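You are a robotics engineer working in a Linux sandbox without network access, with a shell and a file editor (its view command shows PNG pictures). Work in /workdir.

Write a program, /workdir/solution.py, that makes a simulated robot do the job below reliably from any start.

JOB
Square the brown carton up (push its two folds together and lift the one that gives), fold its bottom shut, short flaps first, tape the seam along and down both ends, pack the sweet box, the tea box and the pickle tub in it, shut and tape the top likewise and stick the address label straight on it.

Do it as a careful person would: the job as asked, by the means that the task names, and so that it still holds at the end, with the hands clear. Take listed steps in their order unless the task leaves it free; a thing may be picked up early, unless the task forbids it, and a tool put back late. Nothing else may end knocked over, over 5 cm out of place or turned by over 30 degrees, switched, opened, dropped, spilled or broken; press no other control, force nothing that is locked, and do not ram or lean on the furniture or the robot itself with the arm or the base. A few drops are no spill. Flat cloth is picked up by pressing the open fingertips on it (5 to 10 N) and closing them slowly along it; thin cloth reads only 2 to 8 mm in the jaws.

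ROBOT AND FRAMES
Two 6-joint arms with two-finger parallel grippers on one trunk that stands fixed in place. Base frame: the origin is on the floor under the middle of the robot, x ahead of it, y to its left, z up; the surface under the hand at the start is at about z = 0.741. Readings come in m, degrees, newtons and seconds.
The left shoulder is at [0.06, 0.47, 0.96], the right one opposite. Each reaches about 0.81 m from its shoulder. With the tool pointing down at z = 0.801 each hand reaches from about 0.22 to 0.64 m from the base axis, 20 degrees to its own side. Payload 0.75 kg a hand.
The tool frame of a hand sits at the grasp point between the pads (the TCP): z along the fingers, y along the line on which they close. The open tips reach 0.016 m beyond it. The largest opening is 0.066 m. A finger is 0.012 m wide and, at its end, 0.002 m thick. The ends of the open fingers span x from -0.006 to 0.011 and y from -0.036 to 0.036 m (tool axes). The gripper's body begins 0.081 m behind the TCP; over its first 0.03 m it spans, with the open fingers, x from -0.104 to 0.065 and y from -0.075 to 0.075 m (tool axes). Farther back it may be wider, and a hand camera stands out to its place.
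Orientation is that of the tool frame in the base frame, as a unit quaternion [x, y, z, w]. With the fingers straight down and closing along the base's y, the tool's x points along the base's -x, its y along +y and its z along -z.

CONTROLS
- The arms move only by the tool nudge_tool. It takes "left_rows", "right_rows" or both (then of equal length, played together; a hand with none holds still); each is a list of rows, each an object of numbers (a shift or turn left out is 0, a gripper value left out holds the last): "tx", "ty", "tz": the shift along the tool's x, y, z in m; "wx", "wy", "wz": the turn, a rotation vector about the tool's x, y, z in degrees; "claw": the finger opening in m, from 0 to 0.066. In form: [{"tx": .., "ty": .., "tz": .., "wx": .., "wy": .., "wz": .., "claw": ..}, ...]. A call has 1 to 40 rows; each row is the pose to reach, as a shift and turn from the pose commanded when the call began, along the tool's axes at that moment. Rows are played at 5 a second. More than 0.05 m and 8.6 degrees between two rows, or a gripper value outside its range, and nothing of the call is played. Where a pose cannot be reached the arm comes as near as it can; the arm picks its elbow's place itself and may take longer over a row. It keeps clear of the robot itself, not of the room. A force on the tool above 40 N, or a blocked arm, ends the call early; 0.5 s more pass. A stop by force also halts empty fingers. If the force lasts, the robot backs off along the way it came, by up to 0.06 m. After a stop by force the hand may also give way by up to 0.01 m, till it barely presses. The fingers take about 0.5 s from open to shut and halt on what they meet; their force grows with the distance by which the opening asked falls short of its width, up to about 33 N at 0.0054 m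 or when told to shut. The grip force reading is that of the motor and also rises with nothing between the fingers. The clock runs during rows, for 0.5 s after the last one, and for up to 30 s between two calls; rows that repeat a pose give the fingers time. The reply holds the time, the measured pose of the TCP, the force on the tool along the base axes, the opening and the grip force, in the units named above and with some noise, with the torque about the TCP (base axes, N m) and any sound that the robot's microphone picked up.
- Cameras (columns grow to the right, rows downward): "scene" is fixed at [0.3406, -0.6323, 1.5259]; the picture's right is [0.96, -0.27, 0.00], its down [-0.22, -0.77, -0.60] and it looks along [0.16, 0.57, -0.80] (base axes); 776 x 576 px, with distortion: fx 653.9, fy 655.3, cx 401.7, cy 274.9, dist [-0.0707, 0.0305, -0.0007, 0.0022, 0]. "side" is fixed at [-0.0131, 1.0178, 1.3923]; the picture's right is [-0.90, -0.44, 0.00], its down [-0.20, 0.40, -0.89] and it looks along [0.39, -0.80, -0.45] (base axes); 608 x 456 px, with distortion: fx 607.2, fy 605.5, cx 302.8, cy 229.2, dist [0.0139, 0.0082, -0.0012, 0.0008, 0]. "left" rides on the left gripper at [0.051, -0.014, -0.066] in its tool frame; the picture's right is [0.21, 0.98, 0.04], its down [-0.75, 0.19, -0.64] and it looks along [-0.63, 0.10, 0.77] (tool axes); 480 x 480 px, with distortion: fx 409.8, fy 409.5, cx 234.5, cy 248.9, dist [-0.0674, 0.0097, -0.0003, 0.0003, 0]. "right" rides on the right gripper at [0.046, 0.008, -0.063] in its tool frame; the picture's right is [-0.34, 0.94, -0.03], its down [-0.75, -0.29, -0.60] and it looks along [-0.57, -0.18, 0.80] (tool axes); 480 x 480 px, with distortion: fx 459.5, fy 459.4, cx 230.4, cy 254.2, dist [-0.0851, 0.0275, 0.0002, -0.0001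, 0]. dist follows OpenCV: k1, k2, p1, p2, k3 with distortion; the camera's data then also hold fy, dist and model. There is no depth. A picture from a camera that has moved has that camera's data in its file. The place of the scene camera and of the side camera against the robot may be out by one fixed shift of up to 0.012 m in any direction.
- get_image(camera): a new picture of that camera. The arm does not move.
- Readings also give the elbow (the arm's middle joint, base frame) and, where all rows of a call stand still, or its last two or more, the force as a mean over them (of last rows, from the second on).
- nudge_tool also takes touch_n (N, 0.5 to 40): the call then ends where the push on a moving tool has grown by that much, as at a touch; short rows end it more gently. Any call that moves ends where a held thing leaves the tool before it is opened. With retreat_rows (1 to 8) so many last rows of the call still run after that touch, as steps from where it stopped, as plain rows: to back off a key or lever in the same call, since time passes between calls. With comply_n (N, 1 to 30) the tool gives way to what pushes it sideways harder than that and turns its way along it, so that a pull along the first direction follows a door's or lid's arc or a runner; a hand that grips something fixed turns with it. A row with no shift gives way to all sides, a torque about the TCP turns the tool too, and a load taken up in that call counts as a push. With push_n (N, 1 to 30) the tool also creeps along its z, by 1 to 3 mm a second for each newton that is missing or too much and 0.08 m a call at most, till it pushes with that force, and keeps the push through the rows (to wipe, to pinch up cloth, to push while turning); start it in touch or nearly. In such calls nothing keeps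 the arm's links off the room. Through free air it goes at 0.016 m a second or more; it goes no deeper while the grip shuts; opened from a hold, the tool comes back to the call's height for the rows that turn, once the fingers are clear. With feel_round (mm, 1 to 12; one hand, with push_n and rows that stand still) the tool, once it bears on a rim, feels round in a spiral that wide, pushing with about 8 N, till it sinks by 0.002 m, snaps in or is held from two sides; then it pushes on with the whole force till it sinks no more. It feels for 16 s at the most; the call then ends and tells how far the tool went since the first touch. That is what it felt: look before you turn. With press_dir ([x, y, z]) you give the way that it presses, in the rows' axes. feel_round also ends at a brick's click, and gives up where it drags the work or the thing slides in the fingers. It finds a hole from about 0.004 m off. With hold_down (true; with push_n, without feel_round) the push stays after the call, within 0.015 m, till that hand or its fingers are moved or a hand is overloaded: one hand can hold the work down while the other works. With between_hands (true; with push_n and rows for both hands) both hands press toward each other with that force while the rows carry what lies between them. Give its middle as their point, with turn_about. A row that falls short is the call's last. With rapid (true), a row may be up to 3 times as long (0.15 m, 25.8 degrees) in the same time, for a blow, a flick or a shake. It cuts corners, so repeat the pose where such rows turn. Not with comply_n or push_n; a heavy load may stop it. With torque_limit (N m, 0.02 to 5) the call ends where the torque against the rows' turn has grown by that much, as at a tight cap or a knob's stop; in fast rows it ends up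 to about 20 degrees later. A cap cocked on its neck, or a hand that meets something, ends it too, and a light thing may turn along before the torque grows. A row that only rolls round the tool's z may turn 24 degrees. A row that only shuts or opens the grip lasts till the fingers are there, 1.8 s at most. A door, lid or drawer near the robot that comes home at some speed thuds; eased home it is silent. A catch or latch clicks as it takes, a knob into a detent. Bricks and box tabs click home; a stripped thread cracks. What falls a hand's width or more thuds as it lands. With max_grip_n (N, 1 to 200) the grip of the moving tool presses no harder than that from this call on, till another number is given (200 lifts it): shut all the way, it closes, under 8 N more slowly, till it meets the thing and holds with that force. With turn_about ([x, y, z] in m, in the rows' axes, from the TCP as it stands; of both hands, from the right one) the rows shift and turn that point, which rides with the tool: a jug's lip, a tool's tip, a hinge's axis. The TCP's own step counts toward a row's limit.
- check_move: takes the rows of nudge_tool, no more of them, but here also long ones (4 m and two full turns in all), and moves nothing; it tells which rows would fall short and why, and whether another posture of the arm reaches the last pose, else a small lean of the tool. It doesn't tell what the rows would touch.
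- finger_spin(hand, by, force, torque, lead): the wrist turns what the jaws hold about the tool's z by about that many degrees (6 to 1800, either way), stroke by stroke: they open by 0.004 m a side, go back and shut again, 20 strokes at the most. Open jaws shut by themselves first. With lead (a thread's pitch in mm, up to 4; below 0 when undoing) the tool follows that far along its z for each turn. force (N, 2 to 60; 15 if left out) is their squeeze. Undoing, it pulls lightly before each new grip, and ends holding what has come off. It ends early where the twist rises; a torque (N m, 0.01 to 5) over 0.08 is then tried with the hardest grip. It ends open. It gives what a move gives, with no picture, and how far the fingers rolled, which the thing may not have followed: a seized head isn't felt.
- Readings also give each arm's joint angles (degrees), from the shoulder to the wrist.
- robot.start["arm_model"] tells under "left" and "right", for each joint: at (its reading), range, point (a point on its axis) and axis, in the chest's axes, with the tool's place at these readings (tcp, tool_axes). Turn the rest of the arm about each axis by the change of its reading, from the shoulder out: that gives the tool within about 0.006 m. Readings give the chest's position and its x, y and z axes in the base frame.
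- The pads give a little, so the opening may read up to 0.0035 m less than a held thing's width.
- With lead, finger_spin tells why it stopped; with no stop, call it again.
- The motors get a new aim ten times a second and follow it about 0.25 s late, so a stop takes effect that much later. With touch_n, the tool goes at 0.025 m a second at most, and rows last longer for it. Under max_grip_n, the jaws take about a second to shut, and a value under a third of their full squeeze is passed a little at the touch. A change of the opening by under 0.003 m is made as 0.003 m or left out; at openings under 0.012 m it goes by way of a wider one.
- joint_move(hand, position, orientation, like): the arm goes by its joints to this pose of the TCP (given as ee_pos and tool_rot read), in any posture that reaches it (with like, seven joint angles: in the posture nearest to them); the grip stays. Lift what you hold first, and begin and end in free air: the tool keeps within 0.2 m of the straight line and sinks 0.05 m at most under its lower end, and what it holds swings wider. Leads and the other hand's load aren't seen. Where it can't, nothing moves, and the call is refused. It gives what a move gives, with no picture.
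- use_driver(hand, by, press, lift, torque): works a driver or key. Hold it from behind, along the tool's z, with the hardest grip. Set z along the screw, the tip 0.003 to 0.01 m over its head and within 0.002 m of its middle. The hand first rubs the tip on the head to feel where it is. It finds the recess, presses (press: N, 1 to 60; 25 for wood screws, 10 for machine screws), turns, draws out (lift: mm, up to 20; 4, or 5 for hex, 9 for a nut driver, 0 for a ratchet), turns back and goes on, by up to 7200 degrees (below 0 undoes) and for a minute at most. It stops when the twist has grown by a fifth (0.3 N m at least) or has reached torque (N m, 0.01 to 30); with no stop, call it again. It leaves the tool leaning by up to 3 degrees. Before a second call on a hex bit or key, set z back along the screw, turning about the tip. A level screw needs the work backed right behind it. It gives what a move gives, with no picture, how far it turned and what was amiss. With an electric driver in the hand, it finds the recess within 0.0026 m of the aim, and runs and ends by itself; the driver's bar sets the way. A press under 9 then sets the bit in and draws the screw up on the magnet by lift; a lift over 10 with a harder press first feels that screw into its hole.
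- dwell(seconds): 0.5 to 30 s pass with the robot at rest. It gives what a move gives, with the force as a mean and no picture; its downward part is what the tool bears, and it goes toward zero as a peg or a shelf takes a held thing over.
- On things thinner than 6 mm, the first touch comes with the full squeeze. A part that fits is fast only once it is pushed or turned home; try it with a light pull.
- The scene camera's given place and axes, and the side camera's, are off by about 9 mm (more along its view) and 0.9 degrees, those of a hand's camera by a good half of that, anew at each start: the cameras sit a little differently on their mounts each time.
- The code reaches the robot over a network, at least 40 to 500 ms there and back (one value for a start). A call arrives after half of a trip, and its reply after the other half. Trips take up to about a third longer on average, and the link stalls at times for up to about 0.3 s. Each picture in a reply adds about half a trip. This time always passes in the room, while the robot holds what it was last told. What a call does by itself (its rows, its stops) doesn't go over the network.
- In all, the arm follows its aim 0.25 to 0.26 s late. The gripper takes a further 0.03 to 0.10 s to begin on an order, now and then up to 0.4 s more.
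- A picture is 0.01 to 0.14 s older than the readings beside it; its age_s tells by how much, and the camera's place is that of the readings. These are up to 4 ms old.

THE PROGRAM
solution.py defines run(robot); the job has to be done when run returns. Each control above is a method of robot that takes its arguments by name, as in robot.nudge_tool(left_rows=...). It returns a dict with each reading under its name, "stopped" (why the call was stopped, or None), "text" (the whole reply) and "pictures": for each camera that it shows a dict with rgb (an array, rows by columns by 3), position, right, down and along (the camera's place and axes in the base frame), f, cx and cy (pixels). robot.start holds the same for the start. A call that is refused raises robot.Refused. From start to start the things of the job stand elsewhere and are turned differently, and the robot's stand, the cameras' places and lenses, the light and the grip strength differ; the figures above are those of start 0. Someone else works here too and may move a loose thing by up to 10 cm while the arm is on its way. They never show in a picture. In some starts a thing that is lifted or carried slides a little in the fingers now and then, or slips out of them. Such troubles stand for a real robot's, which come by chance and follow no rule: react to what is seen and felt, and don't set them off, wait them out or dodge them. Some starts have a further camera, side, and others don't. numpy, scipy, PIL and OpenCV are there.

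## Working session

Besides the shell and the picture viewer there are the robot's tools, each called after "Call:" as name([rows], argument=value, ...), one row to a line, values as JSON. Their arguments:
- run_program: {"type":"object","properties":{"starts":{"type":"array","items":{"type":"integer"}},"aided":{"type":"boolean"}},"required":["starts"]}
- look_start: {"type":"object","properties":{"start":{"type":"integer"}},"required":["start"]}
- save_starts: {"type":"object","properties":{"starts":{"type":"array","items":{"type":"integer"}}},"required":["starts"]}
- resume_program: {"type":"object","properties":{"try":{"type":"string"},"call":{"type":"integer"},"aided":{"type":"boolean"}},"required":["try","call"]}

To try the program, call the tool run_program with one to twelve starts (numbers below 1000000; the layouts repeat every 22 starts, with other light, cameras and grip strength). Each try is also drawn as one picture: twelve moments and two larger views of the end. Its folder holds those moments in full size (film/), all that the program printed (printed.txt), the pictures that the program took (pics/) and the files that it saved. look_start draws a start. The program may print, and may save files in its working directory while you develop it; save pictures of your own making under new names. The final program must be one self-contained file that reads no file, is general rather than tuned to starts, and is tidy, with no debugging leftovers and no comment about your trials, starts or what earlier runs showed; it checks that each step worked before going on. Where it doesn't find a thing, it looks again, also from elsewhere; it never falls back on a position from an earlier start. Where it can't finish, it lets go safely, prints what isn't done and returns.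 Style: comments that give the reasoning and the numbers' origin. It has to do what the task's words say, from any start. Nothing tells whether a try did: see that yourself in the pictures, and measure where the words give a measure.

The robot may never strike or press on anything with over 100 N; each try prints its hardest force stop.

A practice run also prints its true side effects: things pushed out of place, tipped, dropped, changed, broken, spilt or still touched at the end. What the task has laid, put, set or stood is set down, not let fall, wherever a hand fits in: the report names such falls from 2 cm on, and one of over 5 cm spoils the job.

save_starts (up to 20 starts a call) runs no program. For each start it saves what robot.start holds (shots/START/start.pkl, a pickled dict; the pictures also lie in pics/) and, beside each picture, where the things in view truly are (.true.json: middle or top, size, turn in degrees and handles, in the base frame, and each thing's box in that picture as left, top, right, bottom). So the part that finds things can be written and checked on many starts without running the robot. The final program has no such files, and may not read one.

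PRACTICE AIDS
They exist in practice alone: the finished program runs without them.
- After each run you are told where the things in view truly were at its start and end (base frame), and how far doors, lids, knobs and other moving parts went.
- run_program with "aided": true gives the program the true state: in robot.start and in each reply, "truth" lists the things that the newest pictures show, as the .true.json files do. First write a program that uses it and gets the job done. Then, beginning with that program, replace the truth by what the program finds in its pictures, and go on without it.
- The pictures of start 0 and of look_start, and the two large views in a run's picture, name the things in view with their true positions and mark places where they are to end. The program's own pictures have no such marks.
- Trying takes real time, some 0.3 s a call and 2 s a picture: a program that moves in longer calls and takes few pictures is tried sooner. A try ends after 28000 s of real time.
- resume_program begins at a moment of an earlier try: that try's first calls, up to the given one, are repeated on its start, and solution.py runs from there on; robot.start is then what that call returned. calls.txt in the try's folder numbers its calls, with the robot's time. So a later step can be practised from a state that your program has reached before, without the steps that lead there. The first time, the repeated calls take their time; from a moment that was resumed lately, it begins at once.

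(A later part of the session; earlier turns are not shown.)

```bash
cd /workdir && cat src/e_find.py; cat exp/full.py; cat mk.sh lg.sh sm.sh dryall.sh
```

```text
# ======================================================================== finding the things

TABLE = .741                    # the table's height as the task gives it, until it has been measured
FLAT = Carton(Pose(UP * BOARD))
FLAT_TOP = FLAT.boxes(without=[FRONT, RIGHT, *itertools.product((FRONT, RIGHT), (BOTTOM, TOP))])

# How far the robot's readings are expected to be out, in the order of Arm.errors, and the scene camera's.
ARM_DOUBT = np.concatenate([np.radians([.6, .6, .6, 3, 3, 3]), [.003] * 3, np.radians([.5] * 3), [.005] * 3, np.radians([.4] * 3)])
SCENE_DOUBT = np.concatenate([[.01] * 3, np.radians([1] * 3)])
# Swerve, dip and roll of the views that calibrate an arm. They differ widely, so that each joint's error shows.
SURVEY = ((-25, 60, 40), (30, 42, 100), (0, 80, 160), (-45, 38, 200), (30, 50, 260), (-30, 60, 330))


def flat_top(x):
    """The upper layer of the flat carton; x is its place and turn, then its height and two tilts."""
    x = np.concatenate([x, [TABLE, 0, 0][len(x) - 3:]])
    pose = Pose((x[0], x[1], x[3]), rot(UP, x[2]) @ from_vec(np.radians([x[4], x[5], 0])))
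    return [b.moved(pose) for b in FLAT_TOP]


def flat_in_view(view, guess, counts):
    """Where the flat carton seems to lie to a camera that is not calibrated, and its edges there; or None."""
    spans = (.032, .032, 8)
    x = [*scan([view], flat_top, around(guess, spans, counts), spans), TABLE]
    x = search([view], flat_top, x, (.012, .012, 2, .024), 9)[0]
    x, share, edges = polish([view], flat_top, [*x, 0, 0], (.03, .03, 6, .03, 6, 6), reaches=(12, 8, 5, 3, 2))
    return (x[:3], edges[0]) if share > .45 else None


def calibrate(body, views, guess):
    """Fit the errors of both arms and of the cameras, so that all views show the same flat carton.

    Gives the carton's place and the views that agree with it, or None if too few do.
    """
    sightings = [s for view in views if view.arm and (s := flat_in_view(view, guess, (3, 3, 2)))]
    if len(sightings) < 6:
        return None
    needed = .7 * len(sightings)
    first = np.append(np.median([x for x, _ in sightings], axis=0), TABLE)
    # From afar a crease passes for an edge, so the scene camera searches less than a flap's length round.
    sightings += [s for view in views if not view.arm and (s := flat_in_view(view, first[:3], (1, 1, 1)))]
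    doubt = np.concatenate([ARM_DOUBT, ARM_DOUBT, SCENE_DOUBT, [.1, .1, 20, .01]])
    edges = [e for _, e in sightings]

    def shape(z):
        body.left.errors, body.right.errors, body.scene_errors, change = np.split(z * doubt, [18, 36, 42])
        for view in views:
            view.place()
        return flat_top(first + change)

    def misses(z):
        plates = shape(z)
        return np.concatenate([e.misses(plates) for e in edges] + [1.5 * z])

    z = np.zeros(len(doubt))
    for scale, reach in ((20, 0), (3, 0), (1, 6), (1, 3), (.7, 2)):
        z = np.clip(least_squares(misses, z, loss='soft_l1', f_scale=scale, max_nfev=6).x, -4, 4)
        if reach:
            plates = shape(z)
            edges = [Edges(view, plates, reach).match() for view in views]
    good = [e.view for e in edges if e.share(plates) > .45 and (e.view.arm or np.abs(z[36:42]).max() < 3.5)]
    counts = [sum(view.arm is arm for view in good) for arm in body.arms]
    return (first + (z * doubt)[42:], good) if min(counts) >= 3 and sum(counts) > needed else None


class Bench:
    """What is known of the table and of the things on it."""

    def __init__(self, body):
        self.body, self.sight, self.height = body, Sight(body), TABLE
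        # The usual sizes; the true ones are measured.
        self.goods = [Packet('sweet box', 'pink', (.1, .055, .036)), Packet('tea box', 'green', (.081, .05, .04)),
                      Tub('pickle tub', 'yellow', (.056, .056, .043))]
        self.label = Label('address label', 'white', (.114, .076, .075))
        self.gun = Gun('tape gun', 'red', (.07, .06, .055))

    def enter(self, thing, pose):
        thing.pose = pose
        self.body.things[thing.name] = thing.boxes()

    def enter_carton(self, carton):
        self.carton = carton
        self.body.things['carton'] = carton.boxes()
        return carton

    def patches(self, thing, views):
        """(view, outline, middle, area) of the patches that may belong to the thing."""
        top = self.height + thing.size[2]
        taken = self.body.solids(without=[name for name in self.body.things if name == thing.name or name not in ('leaflet', 'counter', 'tape gun')])
        return [(view, *patch) for view in views for patch in self.sight.patches(view, thing.colour, top)
                if .15 < patch[2] / thing.area < 4.5 and taken.distance(np.array([[*patch[1], top]]))[0] > .005]

    def fit(self, thing, patches, guess, doubt):
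        """The pose near the guess (x, y, yaw) that explains the patches there, on how many whole outlines it rests, and a score."""
        def corners(x):
            return placed((x[0], x[1], self.height), x[2]) @ thing.corners(x[3:])

        radius = np.linalg.norm(thing.corners(thing.size)[:, :2], axis=1).max() + .01
        near = [patch for patch in patches if norm(patch[2] - guess[:2]) < radius]
        sightings = [(view, np.concatenate([patch[1] for patch in group])) for view, group in itertools.groupby(near, lambda patch: patch[0])]
        blinds = [b for name, boxes in self.body.things.items() if name not in (thing.name, 'table', 'counter') for b in boxes]
        while sightings:
            x, misses, seen = fit_outline(sightings, corners, thing.faint, [*guess, *thing.size], [*doubt, *[thing.size_doubt] * 3], blinds)
            if misses.max() < thing.roughness:
                return placed((x[0], x[1], self.height), x[2]), seen.sum(), seen @ (thing.roughness - misses + .0005)
            del sightings[misses.argmax()]
        return None, 0., 0.

    def spot(self, thing, views):
        """Find the thing anywhere in the views and note its place; False if they do not show it well."""
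        patches = self.patches(thing, views)

        def support(middle):
            return sum(max([min(area / thing.area, 1) for v, _, m, area in patches if v is view and norm(m - middle) < .04] + [0])
                       for view in views)

        fits, tried = [], []
        for middle in sorted((patch[2] for patch in patches), key=support, reverse=True):
            if len(tried) < 4 and all(norm(middle - m) > .04 for m in tried):
                tried.append(middle)
                fits += [self.fit(thing, patches, [*middle, yaw], (.1, .1, 200)) for yaw in np.arange(-60, min(thing.period - 60, 90), 60)]
        fits = [(score, pose) for pose, seen, score in fits if seen > .7]
        if fits:
            pose = max(fits, key=lambda fit: fit[0])[1]
            self.enter(thing, placed(pose.p, wrap(azimuth(pose.R[:, 0]), thing.period)))
        return bool(fits)

    def confirm(self, thing, view):
        """Whether a close view shows the thing about where it is thought to be. Its place is refined by that."""
        pose, seen, _ = self.fit(thing, self.patches(thing, [view]), [*thing.pose.p[:2], azimuth(thing.pose.R[:, 0])], (.01, .01, 5))
        if seen > .05:
            self.enter(thing, pose)
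        return thing.pose is pose

    def seek(self, thing, arm, views=()):
        """Look for the thing where it was last, then from higher up and all over the table."""
        if views and self.spot(thing, views):
            return
        views = []
        looks = [(arm, thing.pose @ thing.middle, *way) for way in ((.33, 0, 65), (.42, 25, 55))] if thing.pose else []
        for hand in (arm, self.body.other(arm)):
            looks += [(hand, np.array([x, y * SIDE[hand.hand], self.height]), .45, swerve, 60)
                      for x, y, swerve in ((.42, .2, -20), (.55, .1, 20), (.35, .05, 0), (.5, .4, 0), (.4, .6, 0))]
        for look in looks:
            with suppress(NoRoom):
                views = [self.sight.look(*look), *views[:1]]
                if self.spot(thing, views + self.sight.overview()):
                    return
        raise Failed(f'the {thing.name} is nowhere to be seen')

    def track(self, views, shift=.015, corners=None, flaps=None):
        """Fit the carton's place to the views; also its corner, within (least, most), and some flaps, each near one of its given angles."""
        last, flaps = self.carton, flaps or {}
        unsure = [4 + list(last.flaps).index(key) for key in flaps]
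        sure = [k for k in range(12) if k not in unsure]

        def carton_at(x):
            carton = last.at(last.pose, x[3])
            carton.pose = carton.pose.shifted(level(last.middle - carton.middle)).turned(UP, x[2], last.middle).shifted([x[0], x[1], x[4]])
            carton.flaps.update(zip(flaps, x[5:]))
            return carton

        def shape(x):
            return carton_at(x).boxes()

        def best(seeds, spans, count, only):
            return max((search(views, shape, x, spans, count, only=only) for x in seeds), key=lambda found: found[1])[0]

        low, high = corners or (last.corner, last.corner)
        x = np.array([0, 0, 0, (low + high) / 2, 0, *(angles[0] for angles in flaps.values())])
        spans = np.array([.016, .016, 7, min(8, (high - low) / 2), 0] + [0] * len(flaps))
        n = int(np.ceil(shift / .016))
        x = best(around(x, spans, [n, n, min(n, 3), int((high - low) / 16.1) + 1] + [1] * (len(x) - 4)), spans, 7, sure)
        x = best([x], .35 * spans, 7, sure)
        for k, angles in enumerate(flaps.values()):
            swing = np.eye(len(x))[5 + k]
            x = best([x + swing * (angle - angles[0]) for angle in angles], 9 * swing, 11, [unsure[k]])
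        x, share, _ = polish(views, shape, x, [*spans[:4], .002] + [5] * len(flaps), reaches=(5, 3, 2))
        self.share = share
        return self.enter_carton(carton_at(x)) if share > .33 else None

    def watch(self, arms, shift=.015, corners=None, flaps=None):
        """Find the carton with the scene camera and those of the given arms; failing that, from other sides and farther round."""
        for distance, swerve, dip in ((.36, 0, 55), (.42, 30, 50), (.5, -20, 60)):
            views = []
            for arm in arms:
                with suppress(NoRoom):
                    views.append(self.sight.look(arm, self.carton.middle + .02 * UP, distance, swerve, dip))
            if self.track(views + self.sight.overview(), shift, corners, flaps):
                return self.carton
            shift = min(4 * shift, .11)
        raise Failed('the carton is not to be seen as it should be')

    def taped(self):
        """Whether no bare spot is to be seen along the seam or down its ends. Tape is much yellower than the card beside it."""
        lid, views = self.carton.lid, []
        for arm, end, swerve in ((self.body.left, -1, 15), (self.body.right, 1, -55)):
            with suppress(NoRoom):
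                views.append(self.sight.look(arm, lid @ [end * .08, 0, -.01], .3, swerve, 42))
        faces = [(UP, block(np.linspace(-.09, .09, 13), (0,), (BOARD / 2 + .001,)))]
        faces += [(end * EX, block((end * (END + .001),), (0,), (-.013, -.02, -.027, -.034))) for end in (-1, 1)]
        for normal, spots in faces:
            rows, seen = [lid @ (spots + EY * y) for y in (0, -.05, .05)], [np.full(len(spots), np.nan)]
            for view in views:
                if unit(view.pose.p - rows[0].mean(0)) @ lid.R @ normal > .2:
                    on, *beside = (np.where(view.sees(row), view.tones_at(view.pixels(row))[:, 1:].sum(1), np.nan) for row in rows)
                    seen.append(on - np.fmin(*beside))
            self.contrast = getattr(self, 'contrast', []) + [seen[1:]]
            # Bare card varies by up to 0.05; tape gives 0.6, and still 0.15 where it shines.
            if (np.fmax.reduce(seen) < .09).any():
                return False
        return True

    def find_flat(self):
        """A first, rough sight of the flat carton."""
        middle = np.array([.43, -.16, TABLE])
        for arm, distance in ((None, 0), (self.body.right, .55), (self.body.left, .55), (self.body.right, .45)):
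            with suppress(NoRoom):
                view = self.sight.look(arm, middle - .06 * EY, distance, 0, 70) if arm else self.sight.picture()
                if sighting := flat_in_view(view, [*middle[:2], -90], (6, 7, 5)):
                    return sighting[0]
        raise Failed('the carton is nowhere to be seen')

    def survey(self):
        """Look at the flat carton from many sides, calibrate the robot on it, and find everything else."""
        body, sight = self.body, self.sight
        # Until the things are known, the hands keep above the low ones and before the leaflet.
        body.things = {'table': [Box(Pose(), (.15, 1.2), (-1, 1), (.6, .84))], 'leaflet': [Box(Pose(), (.5, 1.2), (-1, .1), (.6, 1.02))]}
        for attempt in range(3):
            overviews, guess, views = [sight.picture()], self.find_flat(), []
            middle = placed((*guess[:2], TABLE), guess[2]) @ [WIDTH / 2, 0, 0]
            body.things['leaflet'] = [Box(Pose(), (middle[0] + .17, 1.2), (-1, .1), (.6, 1.02))]
            for arm, targets in ((body.left, [(.42, .3, TABLE)]), (body.right, [middle - .33 * EY])):
                with suppress(NoRoom):
                    overviews += [sight.look(arm, np.array(target), .5, 0, 75) for target in targets]
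            for arm in (body.right, body.left):
                overviews.append(sight.picture())
                for swerve, dip, roll in SURVEY[::1 if arm.q[5] > 0 else -1]:
                    with suppress(NoRoom):
                        views.append(sight.look(arm, middle, .38 + .03 * attempt, swerve, dip, roll))
                with suppress(NoRoom):
                    overviews.append(sight.look(arm, middle + [.03, .3 * SIDE[arm.hand], 0], .48, 0, 62))
            views += [view for view in overviews if not view.arm] + [sight.picture()]
            if calibrated := calibrate(body, views, guess):
                return self.find_things(*calibrated, overviews)
        raise Failed('the pictures of the flat carton do not agree')

    def find_things(self, x, good, overviews):
        body, sight = self.body, self.sight
        for arm in body.arms:
            arm.take_stock()
        views = list(dict.fromkeys(good + [view for view in overviews if any(view.arm is other.arm for other in good)]))
        for view in views:
            view.place()
        self.height = x[3]
        self.enter_carton(Carton(placed((x[0], x[1], x[3] + BOARD), x[2])))
        self.find_furniture(views, x)
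        sight.learn_colours(views, np.concatenate([b.pose @ (block((-.6, 0, .6), (-.6, 0, .6), (1,)) * b.half) for b in flat_top(x)]),
                            self.table @ block(np.arange(.02, .45, .013), np.arange(-.5, -.02, .03), (0,)))
        self.seek(self.gun, body.right, views)
        for thing in (self.label, *self.goods):
            self.seek(thing, body.left, views)
        self.find_room(views)

    def find_room(self, views):
        """Note the places where goods can wait: on the table, and on the counter beside it where that is seen to be bare."""
        cell, shape, views = .01, (50, 42), [view for view in views if view.arm]
        for target, roll in (((.22, .12, 0), 180), ((.1, .25, 0), 110), ((.28, .28, 0), 250)):
            with suppress(NoRoom):
                views.append(self.sight.look(self.body.left, self.table @ target, .45, 0, 75, roll))
        corner = self.table @ Pose((0, .025, 0))
        grid = corner @ (block(*map(range, shape), (0,)) * cell)
        seen, bare = np.zeros((2, *shape), np.uint8)
        for view in views:
            light = np.where(view.sees(grid, margin=0), view.tones_at(view.pixels(grid))[:, 0], 0).reshape(shape).astype(np.float32)
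            least, most = (limit(light, np.ones((3, 3))) for limit in (cv2.erode, cv2.dilate))
            seen |= least > 0
            bare |= (least > 4.1) & (most - least < .15)
        clutter = cv2.connectedComponentsWithStats(seen & ~bare)[2][1:, :4] * cell
        self.body.things['counter'] = [Box(corner, (x, x + deep), (y, y + wide), (0, .05)) for y, x, wide, deep in clutter]
        self.places = np.concatenate([self.table @ block(np.arange(.05, .4, .025), np.arange(-.5, -.05, .025), (0,)),
                                      grid[cv2.erode(bare, np.ones((13, 13)), borderValue=0).ravel() > 0][::5]])

    def find_furniture(self, views, flat):
        """The table's near and left edges, and the leaflet that stands behind the carton."""
        def find(shape, guess, counts, looks):
            spans = (.03, .03, 5, 0)
            x = scan(views, shape, around([*guess, self.height], spans, (*counts, 1)), spans, looks)
            return polish(views, shape, x, spans, looks)[0]

        x = find(table_top, (.26, .37, 0), (5, 7, 3), warm)
        self.table = placed((x[0], x[1], self.height), x[2])
        self.body.things['table'] = [Box(Pose(), (.1, 1.3), (-1.2, 1), (.6, self.height))]
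        # Things lie on the counter to the left, too.
        self.body.things['counter'] = [Box(self.table, (0, .7), (-.01, .5), (0, .055))]
        x = find(leaflet_sheet, (flat[0] + .25, flat[1] - .09, 0), (5, 8, 5), pale)
        foot = placed((x[0], x[1], self.height), x[2])
        self.body.things['leaflet'] = [Box(foot @ Pose(R=rot(EY, -62)), (0, .3), (-.212, .212), (-.16, .002))]

MAKE=Job
STOP=None; PRE=''
def truth_carton(T):
    T={n[13:]:t for n,t in T.items() if n.startswith('brown carton')}; N=('front','right','back','left')
    w=next((90+f*(T[f'{n} wall']['now']-90) for n,f in(('left',1),('right',1),('back',-1)) if f'{n} wall' in T),None)
    if w is None: return None
    c=Carton(Pose(),w); A=[];B=[]
    for k,n in enumerate(N):
        t=T.get(n+' wall' if k else '')
        if t: A.append(c.wall(k).p); B.append(t['centre'])
        for e,en in((-1,'bottom'),(1,'top')):
            t=T.get(f'{n} {en} flap'); c.flaps[k,e]=t['now'] if t else np.nan
            if t: A.append(c.flap_box(k,e).pose.p); B.append(t['centre'])
    A,B=np.array(A),np.array(B); R=Rotation.align_vectors(B-B.mean(0),A-A.mean(0))[0].as_matrix()
    c.pose=Pose(B.mean(0)-R@A.mean(0),R); return c
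def merged(views):
    T={}
    for v in views: T.update(v.truth)
    return T
_picture=Sight.picture
def picture(self,arm=None):
    v=_picture(self,arm); v.n=SPY.n; v.truth=dict(SPY.now); return v
Sight.picture=picture
def gauge(): return getattr(JOB,'G',Pose())
_track=Bench.track
def track(self,views,shift=.015,corners=None,flaps=None):
    last=self.carton; t0=time.time(); c=_track(self,views,shift,corners,flaps); t=truth_carton(merged(views))
    os.makedirs('tr',exist_ok=True); pickle.dump(([v.n for v in views],[(v.rgb,v.told,v.q,v.arm and v.arm.hand,v.focal,v.centre,v.dist,v.pose,v.robot) for v in views],last,(shift,corners,flaps),t,gauge(),c),open(f'tr/{SPY.n}.pkl','wb'))
    s=f'track #{SPY.n} v{len(views)} {time.time()-t0:.0f}s share {self.share:.2f}'
    if c: s+=f' moved {I((c.middle-last.middle)*1e3)} {wrap(azimuth(c.pose.R[:,0])-azimuth(last.pose.R[:,0]),180):.0f} corner {c.corner:.0f} flaps {I([c.flaps[k] for k in flaps or {}])}'
    if t:
        e=c or last; e=e.at(gauge()@e.pose); up=abs(e.pose.R[2,1])>.5
        s+=f' | ERR {I((e.middle-t.middle)*1e3)} {wrap(azimuth(e.pose.R[:,0])-azimuth(t.pose.R[:,0]),180):.1f} true corner {t.corner:.0f} tilt {np.degrees(np.arccos(min(1,abs(t.pose.R[2,1 if up else 2])))):.0f} flaps '+str([round(t.flaps[t.facing(-e.wall(k[0]).R[:,2])],0) for k in flaps or {}]).replace('.0','').replace(' ','')
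    say(s); return c
Bench.track=track
def report(tag,thing,views,ok):
    t=merged(views).get({'tape gun':'red tape gun'}.get(thing.name,thing.name)); s=f'{tag} #{SPY.n} {thing.name} {ok}'
    if t and ok and hasattr(JOB,'G'):
        p=gauge()@thing.pose; s+=f' ERR {I((p.p-t["centre"])[:2]*1e3)} {wrap(azimuth(p.R[:,0])-t["yaw"]-90*(thing.name=="address label"),thing.period):.0f}'
        if norm((p.p-t["centre"])[:2])<.004 and (thing.period<90 or abs(wrap(azimuth(p.R[:,0])-t["yaw"]-90*(thing.name=="address label"),thing.period))<3): return ok
    if hasattr(JOB,'G') or not ok: say(s)
    return ok
_spot=Bench.spot; Bench.spot=lambda s,thing,views:report('spot',thing,views,_spot(s,thing,views))
_confirm=Bench.confirm; Bench.confirm=lambda s,thing,view:report('confirm',thing,[view],_confirm(s,thing,view))
def main(job):
    steps=job.steps(); exec(PRE,globals(),dict(job=job,body=job.body,bench=job.bench,left=job.left,right=job.right))
    for k in range(getattr(job,'k',0),STOP or len(steps)):
        job.k=k; checkpoint(job,f's{k}'); say('--',steps[k][0]); steps[k][1]()
        if k==0:
            t=truth_carton(SPY.T)
            if t: job.G=t.pose@job.bench.carton.pose.inv(); say('gauge',I((job.G@job.bench.carton.middle-job.bench.carton.middle)*1e3),round(azimuth(job.G.R[:,0]),1))
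            class V: truth=SPY.T
            for g in(*job.bench.goods,job.bench.gun,job.bench.label): report('survey',g,[V],True)
        if k==1: job.plan.swept=[]; say(' '.join(f'{n} {I([*s.p[:2]*1e3,azimuth(s.R[:,0])])}' for n,s in vars(job.plan).items() if isinstance(s,Pose)))
_taped=Bench.taped
def taped(s):
    s.contrast=[]; ok=_taped(s); say('taped',SPY.n,ok,*[' '.join(I(np.nan_to_num(v,nan=-9)*10).replace('-90','_') for v in f)+' |' for f in s.contrast]); return ok
Bench.taped=taped
print=lambda *a:say('PRINT',SPY.n,*a)
if [ $1 = full ]; then X=; else X=exp/$1.py; fi
cat src/[a-z]_*.py src/dbg.py exp/full.py $X > solution.py
[ -n "$4" ] && echo "PRE='''$4'''" >> solution.py
if [ -n "$2" ]; then D=$(ls -d runs/$2 2>/dev/null || ls -d runs/$2*); if [ -f $D/ck/$3.pkl ]; then cp $D/ck/$3.pkl resume.pkl; else cp $D/ck_$3.pkl resume.pkl && grep "CK $3 " $D/log.txt; fi; fi
python3 -m py_compile solution.py
# sh lg.sh RUN [n] : last n lines of each start's log
for d in $(ls -d runs/$1* | sort -V); do echo "# $d"; grep -v "^== CK\|^real\|^REFUSED joint\|heard: rip[, rip]*.]" $d/log.txt | tail -${2:-5} | cut -c1-${3:-210}; done
# sh sm.sh RUN [n]: summary: notable lines + last n lines of failed starts
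for d in $(ls -d runs/$1* | sort -V); do echo "# $d $(grep '^--' $d/log.txt | tail -1)"; grep "^PRINT\|^WHY\|^EXC\|snap, \|stopped\|thud\|crack\|False" $d/log.txt | sed 's/; the commanded pose.*//; s/(the readings are from after the stop)//' | cut -c1-${2:-230}; done
# sh dryall.sh "flags" layouts...
F=$1; shift; rm -f /tmp/dry_*.txt
echo $@ | tr ' ' '\n' | xargs -P2 -I{} sh -c "./py an/dry.py {} $F > /tmp/dry_{}.txt 2>&1"
for k in $@; do cat /tmp/dry_$k.txt | cut -c1-230; done
```

```bash
cd /workdir && sh lg.sh 069_start9 14 200; ./py an/calls.py runs/069_start9/ 0 0 2>&1 | head -3; cat an/calls.py
```

```text
# runs/069_start9
-- planning where to work
bottom [495,-60,-40] bend [475,-60,-65] flat [518,-178,-86] top [495,-40,-32] fill [435,40,-2]
-- making room
-- opening the carton
track #117 v2 1s share 0.84 moved [-2,-17,-1] -0 corner 2 flaps [] | ERR [0,-1,-1] -0.0 true corner 2 tilt 0 flaps []
track #128 v1 0s share 0.71 moved [0,-3,0] 1 corner 2 flaps [] | ERR [0,0,0] -0.1 true corner 2 tilt 0 flaps []
track #148 v2 1s share 0.81 moved [2,-13,0] -3 corner 2 flaps [] | ERR [0,0,0] -0.0 true corner 2 tilt 0 flaps []
track #159 v1 0s share 0.76 moved [1,-4,-1] -0 corner 2 flaps [] | ERR [0,0,-1] 0.1 true corner 2 tilt 0 flaps []
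track #179 v2 1s share 0.67 moved [-1,9,19] -0 corner 17 flaps [] | ERR [0,0,-1] -0.0 true corner 17 tilt 0 flaps []
-- squaring it up
track #198 v1 0s share 0.20 | ERR [-66,-40,-3] -0.5 true corner 16 tilt 5 flaps []
track #201 v1 1s share 0.23 | ERR [-66,-40,-3] -0.4 true corner 16 tilt 5 flaps []
track #204 v1 3s share 0.29 | ERR [-66,-40,-3] -0.4 true corner 16 tilt 5 flaps []
EXC 204 Failed('the carton is not to be seen as it should be') square>watch | ['bench.watch([left], corners=(58, 90))'] 
Traceback (most recent call last):
  File "/workdir/an/calls.py", line 3, in <module>
    L=runlog(sys.argv[1]); a,b=map(int,sys.argv[2:4]); END_='top' if 'top' in sys.argv else 'bottom'; A={h:Arm(h) for h in SIDE}
"""./py an/calls.py RUN a b [top] : readings and truth of calls a..b"""
from dev import *
L=runlog(sys.argv[1]); a,b=map(int,sys.argv[2:4]); END_='top' if 'top' in sys.argv else 'bottom'; A={h:Arm(h) for h in SIDE}
for e in L:
    if a<=e['n']<=b and e['kind'] not in('start',):
        r=e['reply']; s=f"{e['n']} {e['kind'][:1]}"
        if e['kind']!='get_image':
            for j,h in enumerate(SIDE):
                if h+'_rows' in e['kw'] or e['kw'].get('hand')==h or 'both' in sys.argv:
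                    A[h].errors=e['errors'][j]; A[h].read(r); s+=f" {h[0]}{len(e['kw'].get(h+'_rows',[]))} {I(A[h].pose@TIP*1e3)} F{I(A[h].force)} w{A[h].width*1e3:.0f}"
        else: s+=' '+e['kw']['camera']
        T={t['name']:t for t in r.get('truth') or []}; c=T.get('brown carton'); g=lambda n:(lambda v:'?' if v is None else round(v))(T.get('brown carton '+n,{}).get('now'))
        if c: s+=f" C{I(np.array(c['centre'])*1e3)} y{c['yaw']:.0f} t{c['tilt']} w{g('left wall')} "+str([g(n+f' {END_} flap') for n in('left','right','front','back')]).replace("'","").replace(' ','')
        for n in sys.argv[4:]:
            for k,t in T.items():
                if n in k and 'carton' not in k: s+=f" {n}{I(np.array(t['centre'])*1e3)} y{t['yaw']:.0f} t{t['tilt']}"
        print(s,r.get('heard') or '',(r.get('stopped') or '')[:70])
```

```bash
cd /workdir && ./py an/calls.py runs/069_start9/ 180 198; echo; grep -n "^bottom" runs/069*/log.txt; echo; ./py an/calls.py runs/069_start12/ 183 198
```

```text
runs/069_start10/log.txt:6:bottom [488,-60,-40] bend [468,-60,-65] flat [468,-195,-70] top [488,-40,-32] fill [428,40,-2]
runs/069_start12/log.txt:6:bottom [488,-60,-40] bend [468,-60,-65] flat [508,-140,-72] top [488,-40,-32] fill [408,20,-2]
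runs/069_start13/log.txt:6:bottom [461,-60,-32] bend [461,-60,-65] flat [501,-160,-72] top [461,-60,-32] fill [401,20,-2]
runs/069_start2/log.txt:6:bottom [420,-100,-32] bend [380,-60,-58] flat [420,-271,-76] top [420,-100,-32] fill [360,-20,-2]
runs/069_start6/log.txt:6:bottom [420,-60,-32] bend [400,-60,-65] flat [545,-233,-74] top [420,-40,-25] fill [380,20,-18]
runs/069_start7/log.txt:6:bottom [400,-60,-25] bend [360,-100,-58] flat [420,-160,-72] top [380,-60,-18] fill [340,-40,-2]
runs/069_start9/log.txt:6:bottom [495,-60,-40] bend [475,-60,-65] flat [518,-178,-86] top [495,-40,-32] fill [435,40,-2]
Traceback (most recent call last):
  File "/workdir/an/calls.py", line 3, in <module>
    L=runlog(sys.argv[1]); a,b=map(int,sys.argv[2:4]); END_='top' if 'top' in sys.argv else 'bottom'; A={h:Arm(h) for h in SIDE}
  File "/workdir/dev.py", line 7, in runlog
    def runlog(run): return pickle.load(open(glob.glob(f'/workdir/runs/{run}'+('' if run[-1]=='/' else '*')+'/log.pkl')[0],'rb'))
                                             ~~~~~~~~~~~~~~~~~~~~~~~~~~~~~~~~~~~~~~~~~~~~~~~~~~~~~~~~~~~~~~~~~~~~~~~~~~^^^
IndexError: list index out of range
Traceback (most recent call last):
  File "/workdir/an/calls.py", line 3, in <module>
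    L=runlog(sys.argv[1]); a,b=map(int,sys.argv[2:4]); END_='top' if 'top' in sys.argv else 'bottom'; A={h:Arm(h) for h in SIDE}
  File "/workdir/dev.py", line 7, in runlog
    def runlog(run): return pickle.load(open(glob.glob(f'/workdir/runs/{run}'+('' if run[-1]=='/' else '*')+'/log.pkl')[0],'rb'))
                                             ~~~~~~~~~~~~~~~~~~~~~~~~~~~~~~~~~~~~~~~~~~~~~~~~~~~~~~~~~~~~~~~~~~~~~~~~~~^^^
IndexError: list index out of range
```

```bash
cd /workdir && cat an/near.py; cat src/dbg.py | head -90; ls runs/069_start9 runs/069_start9/film
```

```text
"""./py an/near.py RUN/ n hand : parts of the hand near parts of the true carton"""
from dev import *
exec(open('/workdir/exp/full.py').read().split('def merged')[0])
run=sys.argv[1]; L={e['n']:e for e in runlog(run)}
for n in map(int,sys.argv[2].split(',')):
  job=ck(run,n)[2]; t=truth_carton({t['name']:t for t in L[n]['reply']['truth']}); t.flaps={k:np.nan_to_num(v) for k,v in t.flaps.items()}; c=t.at(job.G.inv()@t.pose)
  for hand in sys.argv[3:]:
    a=getattr(job.body,hand); P=a.pose; N='FRBL'
    parts={f'flap{N[k]}':c.flap_box(k,e) for k,e in c.flaps if e==c.upper}; parts.update({f'wall{N[k]}':c.wall_box(k) for k in range(4)}); out=[]
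    F=finger_points(round(a.width,3)).reshape(9,-1,3); F=np.concatenate([F[:-1]+(F[1:]-F[:-1])*s for s in(0,.25,.5,.75)]).reshape(-1,3)
    for name,bx in parts.items():
        for j,pts in enumerate([x.skin(.004) for x in BODY]+[F[F[:,1]>0],F[F[:,1]<0]]):
            d=Solids([bx]).distance(P@pts); out.append((d.min(),name,j,I(pts[d.argmin()]*1e3),I(c.lid.inv()@(P@pts[d.argmin()])*1e3)))
    print(n,hand,'corner',round(c.corner),'tip',I(c.lid.inv()@(P@TIP)*1e3),'aim',I(c.lid.inv()@(a.aim@TIP)*1e3),'z',I(P.R[:,2]@c.lid.R*100),'F',I(a.force@c.lid.R),'|',' ; '.join(f'{o[0]*1e3:.0f} '+' '.join(map(str,o[1:])) for o in sorted(out)[:4] if o[0]<.012))


# ---- development only
import pickle, os, time, copy
LOG=open('log.txt','w')
def say(*a): LOG.write(' '.join(map(str,a))+'\n'); LOG.flush()
def I(v): return str(np.round(v).astype(int).tolist()).replace(' ','')
CAL0={'left':[-0.09,0.02,0.19,0.56,0.13,-2.86,-8.57,0.21,6.25,-0.09,0.04,0.03,2.84,0.75,2.34,-0.08,0.21,0.06],
'right':[0.28,-0.13,0.06,-2.52,-0.42,4.32,5.52,-3.94,-2.94,0.1,-0.03,0.05,-1.08,3.73,2.43,0.1,0.57,0.19]}
def cal0(h):
    z=np.array(CAL0[h]); return np.r_[np.radians(z[:6]),z[12:15]/1e3-[0,0,.001],np.radians(z[15:18]),z[6:9]/1e3,np.radians(z[9:12])]
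class Spy:
    def __init__(s,robot,n=0,truth=None):
        s.r=robot; s.start=robot.start; s.Refused=robot.Refused; s.n=n; s.log=[]; s.T=dict(truth or {}); s.now={}; s.body=None; s.eat(robot.start,'start',{})
    def eat(s,r,kind,kw):
        s.now={t['name']:t for t in r.get('truth') or []}; s.T.update(s.now)
        if kind=='get_image':
            os.makedirs('p',exist_ok=True)
            for c,p in r['pictures'].items():
                if 'mock' not in os.getcwd(): cv2.imwrite(f'p/{s.n:03d}_{c}.png',p['rgb'][...,::-1])
        elif kind!='start':
            extra=[l for l in r['text'].split('\n') if not l.startswith(('time:','left_','right_','chest')) and not any(k in l for k in('allow a turn','stops so far'))]
            if extra: say('TEXT',s.n,extra)
        s.log.append(dict(n=s.n,kind=kind,kw=kw,reply=r,errors=[a.errors.copy() for a in s.body.arms] if s.body else None))
    def __getattr__(s,name):
        if name.startswith('__'): raise AttributeError(name)
        def call(**kw):
            try: r=getattr(s.r,name)(**kw)
            except s.Refused as e:
                say('REFUSED',name,str(e)[:200]); raise
            s.n+=1; s.eat(r,name,kw); return r
        return call
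    def carton(s,tag=''):
        c=s.T['brown carton']; g=lambda n:(lambda v:'?' if v is None else round(v))(s.now.get('brown carton '+n,{}).get('now'))
        say(f"{tag} #{s.n} C{I(np.array(c['centre'])*1e3)} yaw {c.get('yaw')} tilt {c.get('tilt')} wall {s.wall()} botLRFB {[g(n+' bottom flap') for n in('left','right','front','back')]} top {[g(n+' top flap') for n in('left','right','front','back')]}".replace("'","").replace(', ',','))
    def wall(s):
        for n,f in(('left',1),('right',1),('back',-1)):
            if f'brown carton {n} wall' in s.now: return round(90+f*(s.now[f'brown carton {n} wall']['now']-90),1)
def show(tag,*arms):
    for a in arms: say(f"{tag} #{SPY.n} {a.hand[0]} e={I((a.pose.p-a.aim.p)*1e3)} er={I(np.degrees(to_vec(a.pose.R@a.aim.R.T)))} F={I(a.force)} w={a.width}")
def checkpoint(job,name):
    b=getattr(job,'body',job); r=b.robot; b.robot=None
    pickle.dump((SPY.n,SPY.T,job),open(f'ck_{name}.pkl','wb')); b.robot=r; say(f'== CK {name} #{SPY.n} t={b.reply["time"]}')
def begin(robot,make):
    global SPY
    import sys,types
    m=sys.modules.get(Pose.__module__) or sys.modules.setdefault(Pose.__module__,types.ModuleType(Pose.__module__))
    for k,v in list(globals().items()):
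        if isinstance(v,type) and v.__module__==Pose.__module__: setattr(m,k,v)
    if robot.start.get('time')==0:
        SPY=Spy(robot); job=make(SPY)
    else:
        n,T,job=unp('/workdir/resume.pkl'); SPY=Spy(robot,n,T); getattr(job,'body',job).robot=SPY
    SPY.body=getattr(job,'body',job)
    return job
def tbox(t,grow=0):
    h=np.array(t['size'])/2+grow; return [Box(placed(t['centre'],t['yaw']),*zip(-h,h))]
def world0(b):
    for a in b.arms: a.errors=cal0(a.hand); a.take_stock()
    b.things={n:tbox(SPY.T[n]) for n in('sweet box','tea box','pickle tub')}
    b.things['table']=[Box(Pose(),(.15,1.2),(-1,1),(.6,.741))]
    b.things['feeder']=[Box(placed((.62,.147,.741),-93),(-.06,.06),(-.075,.07),(0,.076))]
    b.things['leaflet']=[Box(placed((.83,-.214,.741),-93),(-.21,.21),(-.1,.1),(0,.265))]
    b.things['gun']=[x.moved(placed((.468,-.494,.770),21)) for x in GUN_BOXES]
GUN_BOXES=[Box(Pose(),(-.153,-.02),(-.027,-.007),(-.017,.017)),*[Box(placed((.036,.01,0),y),(-.053,.053),(-.021,.021),(-.029,.026)) for y in(0,45,90,135)],Box(Pose(),(.09,.153),(-.062,.02),(-.029,.029))]
def run(robot):
    global JOB
    t0=time.time(); JOB=job=begin(robot,MAKE)
    try: main(job)
    except Exception:
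        import traceback,sys; e=sys.exc_info(); tb=traceback.extract_tb(e[2]); say('EXC',SPY.n,repr(e[1]),'>'.join(x.name for x in tb[2:]),'|',[x.line[:150] for x in tb if x.name in Job.__dict__][-1:],'' if isinstance(e[1],Failed) else tb[-1].line)
    finally:
        pickle.dump(SPY.log,open('log.pkl','wb')); say('real',round(time.time()-t0))
MAKE=Body
def true_carton(b,look=True):
    if look: b.robot.get_image(camera='scene')
    T={n[13:]:t for n,t in SPY.now.items() if n.startswith('brown carton')}; N=('front','right','back','left')
    c=Carton(Pose(),SPY.wall()); A=[];B=[]
    for k,n in enumerate(N):
        t=T.get(n+' wall' if k else '')
        if t: A.append(c.wall(k).p); B.append(t['centre'])
        for e,en in((-1,'bottom'),(1,'top')):
            t=T.get(f'{n} {en} flap'); c.flaps[k,e]=SPY.T.get(f'brown carton {n} {en} flap',{'now':0})['now']
            if t: A.append(c.flap_box(k,e).pose.p); B.append(t['centre'])
    A,B=np.array(A),np.array(B); R=Rotation.align_vectors(B-B.mean(0),A-A.mean(0))[0].as_matrix()
    c.pose=Pose(B.mean(0)-R@A.mean(0),R); err=abs(c.pose@A-B).max()
    if err>.002: say('model err',err)
    b.things['carton']=c.boxes(); b.c=c
    return c
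class Unp(pickle.Unpickler):
runs/069_start9:
calls.txt
ck
ck_s0.pkl
ck_s1.pkl
ck_s2.pkl
ck_s3.pkl
ck_s4.pkl
film
film.png
log.pkl
log.txt
p
pics
printed.txt
solution.py
tr

runs/069_start9/film:
00_0s.png
01_7s.png
02_26s.png
03_44s.png
04_64s.png
05_120s.png
06_151s.png
07_177s.png
08_209s.png
09_248s.png
10_308s.png
11_360s.png
```

```bash
cd /workdir && ./py an/calls.py 069_start9/ 180 198; echo; ./py an/calls.py 069_start12/ 186 198; echo;  ./py an/calls.py 069_start6/ 120 150 | tail -22
```

```text
180 j l0 [303,455,1141] F[2,-2,2] w66 C[509,-108,735] y-87 t0 w17 [0,0,0,0]  
181 n r4 [390,-267,972] F[4,1,0] w40 C[509,-108,735] y-87 t0 w17 [0,0,0,0]  
182 j r0 [382,-242,781] F[2,0,0] w40 C[509,-108,735] y-87 t0 w17 [0,0,0,0]  
183 n r3 [417,-240,780] F[-2,0,4] w40 C[509,-108,735] y-87 t0 w17 [0,0,0,0]  
184 n r4 [419,-240,782] F[-2,0,4] w4 C[510,-103,746] y-89 t5 w2 [0,0,0,-22]  
185 n r16 [546,-147,983] F[-10,-4,-3] w2 C[476,-33,863] y-79 t81 w18 [0,0,0,-9]  
186 n r3 [549,-148,974] F[6,2,5] w2 C[481,-30,858] y-80 t82 w17 [0,0,0,-7]  
187 n l4 [301,455,1140] F[2,-1,2] w0 C[481,-30,858] y-80 t83 w17 [0,0,0,-7]  
188 j l0 [442,160,1047] F[-6,3,-1] w0 C[481,-30,858] y-80 t83 w16 [0,0,0,-7]  
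189 j l0 [457,51,882] F[0,0,2] w0 C[486,-36,859] y-81 t84 w17 [1,0,0,-5]  
190 n l23 [458,-2,880] F[-6,6,3] w0 r23 [511,9,970] F[-8,-10,-3] w3 C[534,138,858] y-98 t78 w2 [0,-1,0,-7]  
191 n l14 [455,78,885] F[-4,2,1] w0 r14 [554,-85,972] F[12,7,2] w2 C[526,47,860] y-96 t85 w15 [0,-1,0,-5]  
192 n l3 [448,116,890] F[5,-3,-4] w0 C[526,47,860] y-96 t85 w15 [0,-1,0,-5]  
193 n r2 [555,-66,972] F[-7,-6,2] w2 C[536,67,860] y-101 t85 w16 [0,-1,0,-5]  
194 n l4 [448,116,891] F[-1,0,0] w66 C[536,67,860] y-101 t85 w16 [0,-1,0,-5]  
195 j l0 [570,352,874] F[6,0,-4] w66 C[536,67,860] y-101 t85 w16 [0,-1,0,-5]  
196 j l0 [393,73,1095] F[1,-1,-3] w66 C[536,67,860] y-101 t85 w16 [0,-1,0,-5]  
197 d C[537,67,860] y-101 t85 w16 [0,-1,0,-4]  
198 g left C[537,67,860] y-101 t85 w16 [0,-1,0,-4]  

186 j r0 [389,-231,786] F[2,0,3] w40 C[482,-60,739] y-73 t0 w18 [0,0,0,0]  
187 n r3 [422,-219,786] F[-4,0,2] w40 C[482,-60,739] y-73 t0 w18 [0,0,0,0]  
188 n r4 [424,-220,786] F[-1,0,2] w4 C[481,-55,752] y-74 t5 w2 [0,0,0,-22]  
189 n r16 [542,-148,986] F[-9,-4,-3] w2 C[471,-23,868] y-78 t81 w18 [0,0,0,-9]  
190 n r3 [544,-147,976] F[5,1,5] w2 C[475,-18,863] y-79 t84 w15 [0,0,0,-6]  
191 n l4 [313,446,1148] F[2,-1,2] w0 C[475,-17,863] y-79 t84 w15 [0,0,0,-6]  
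192 j l0 [426,282,1078] F[-5,2,-1] w0 C[476,-17,863] y-79 t85 w15 [0,0,0,-5]  
193 j l0 [471,61,922] F[-8,14,25] w0 C[490,-21,864] y-79 t89 w10 [-2,0,3,-1]  
194 n l23 [466,15,887] F[2,-1,0] w0 r23 [596,-71,972] F[11,4,5] w2 C[469,18,864] y-113 t90 w75 [-1,0,1,5]  stopped in row 22 (right hand): the arm was blocked; the commanded pos
195 n l17 [446,79,884] F[-6,2,1] w0 r17 [536,-74,974] F[9,8,2] w2 C[450,52,866] y-95 t91 w35 [-1,0,1,0]  
196 n l3 [442,117,890] F[5,-3,-4] w0 C[447,50,865] y-94 t90 w35 [-1,0,1,0]  
197 n r2 [537,-55,973] F[5,1,6] w2 C[460,75,866] y-99 t91 w35 [-1,0,1,1]  
198 n l4 [441,117,891] F[4,-2,-4] w66 C[467,79,866] y-99 t91 w32 [-1,0,1,2]  

129 d C[521,-140,746] y-76 t0 w2 [0,0,0,0]  
130 g left C[521,-140,746] y-76 t0 w2 [0,0,0,0]  
131 j r0 [413,-292,986] F[6,-1,0] w66 C[521,-140,746] y-76 t0 w2 [0,0,0,0]  
132 d C[521,-140,746] y-76 t0 w2 [0,0,0,0]  
133 g right C[521,-140,746] y-76 t0 w2 [0,0,0,0]  
134 g scene C[521,-140,746] y-76 t0 w2 [0,0,0,0]  
135 j r0 [581,-424,779] F[-9,1,1] w66 C[521,-140,746] y-76 t0 w2 [0,0,0,0]  
136 j l0 [490,-44,784] F[-8,8,1] w66 C[521,-140,746] y-76 t0 w2 [0,0,0,?]  
137 n l3 [490,-45,752] F[-6,6,2] w66 r3 [586,-425,754] F[1,0,2] w66 C[521,-140,746] y-76 t0 w2 [0,0,0,?]  
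138 n l2 [492,-45,753] F[-5,5,1] w66 r2 [579,-424,746] F[4,0,1] w66 C[521,-140,746] y-76 t0 w2 [0,0,0,?]  
139 n l6 [491,-43,745] F[-4,4,19] w66 r6 [579,-424,744] F[3,-1,19] w66 C[521,-140,746] y-76 t0 w2 [0,0,0,?]  
140 n r2 [576,-424,745] F[1,0,-3] w66 C[521,-140,746] y-76 t0 w2 [0,0,0,?]  
141 n r2 [581,-416,752] F[0,0,-4] w66 C[521,-140,746] y-76 t0 w2 [0,0,0,?]  
142 n r2 [580,-408,752] F[10,0,-4] w66 C[521,-140,746] y-76 t0 w2 [0,0,0,?]  
143 n r2 [578,-406,751] F[7,-2,-3] w66 C[521,-140,746] y-75 t0 w2 [0,0,0,?]  
144 n r2 [578,-406,752] F[11,-4,-4] w66 C[521,-140,746] y-76 t0 w2 [0,0,0,?]  
145 n l30 [490,-48,746] F[-3,4,15] w66 r30 [556,-319,873] F[2,-1,-4] w66 C[522,-144,746] y-76 t0 w2 [0,0,0,0]  
146 n l11 [489,-49,747] F[-1,1,-2] w66 r11 [568,-366,855] F[-10,0,1] w66 C[522,-144,746] y-76 t0 w2 [0,0,0,?]  
147 n l4 [485,-33,803] F[9,-7,-4] w66 r4 [571,-386,912] F[0,1,-3] w66 C[522,-144,746] y-76 t0 w2 [0,0,0,?]  
148 j l0 [453,-105,982] F[5,-8,-2] w66 C[522,-144,746] y-76 t0 w2 [0,0,0,0]  
149 d C[522,-144,746] y-76 t0 w2 [0,0,0,0]  
150 g left C[522,-144,746] y-76 t0 w2 [0,0,0,0]  
```

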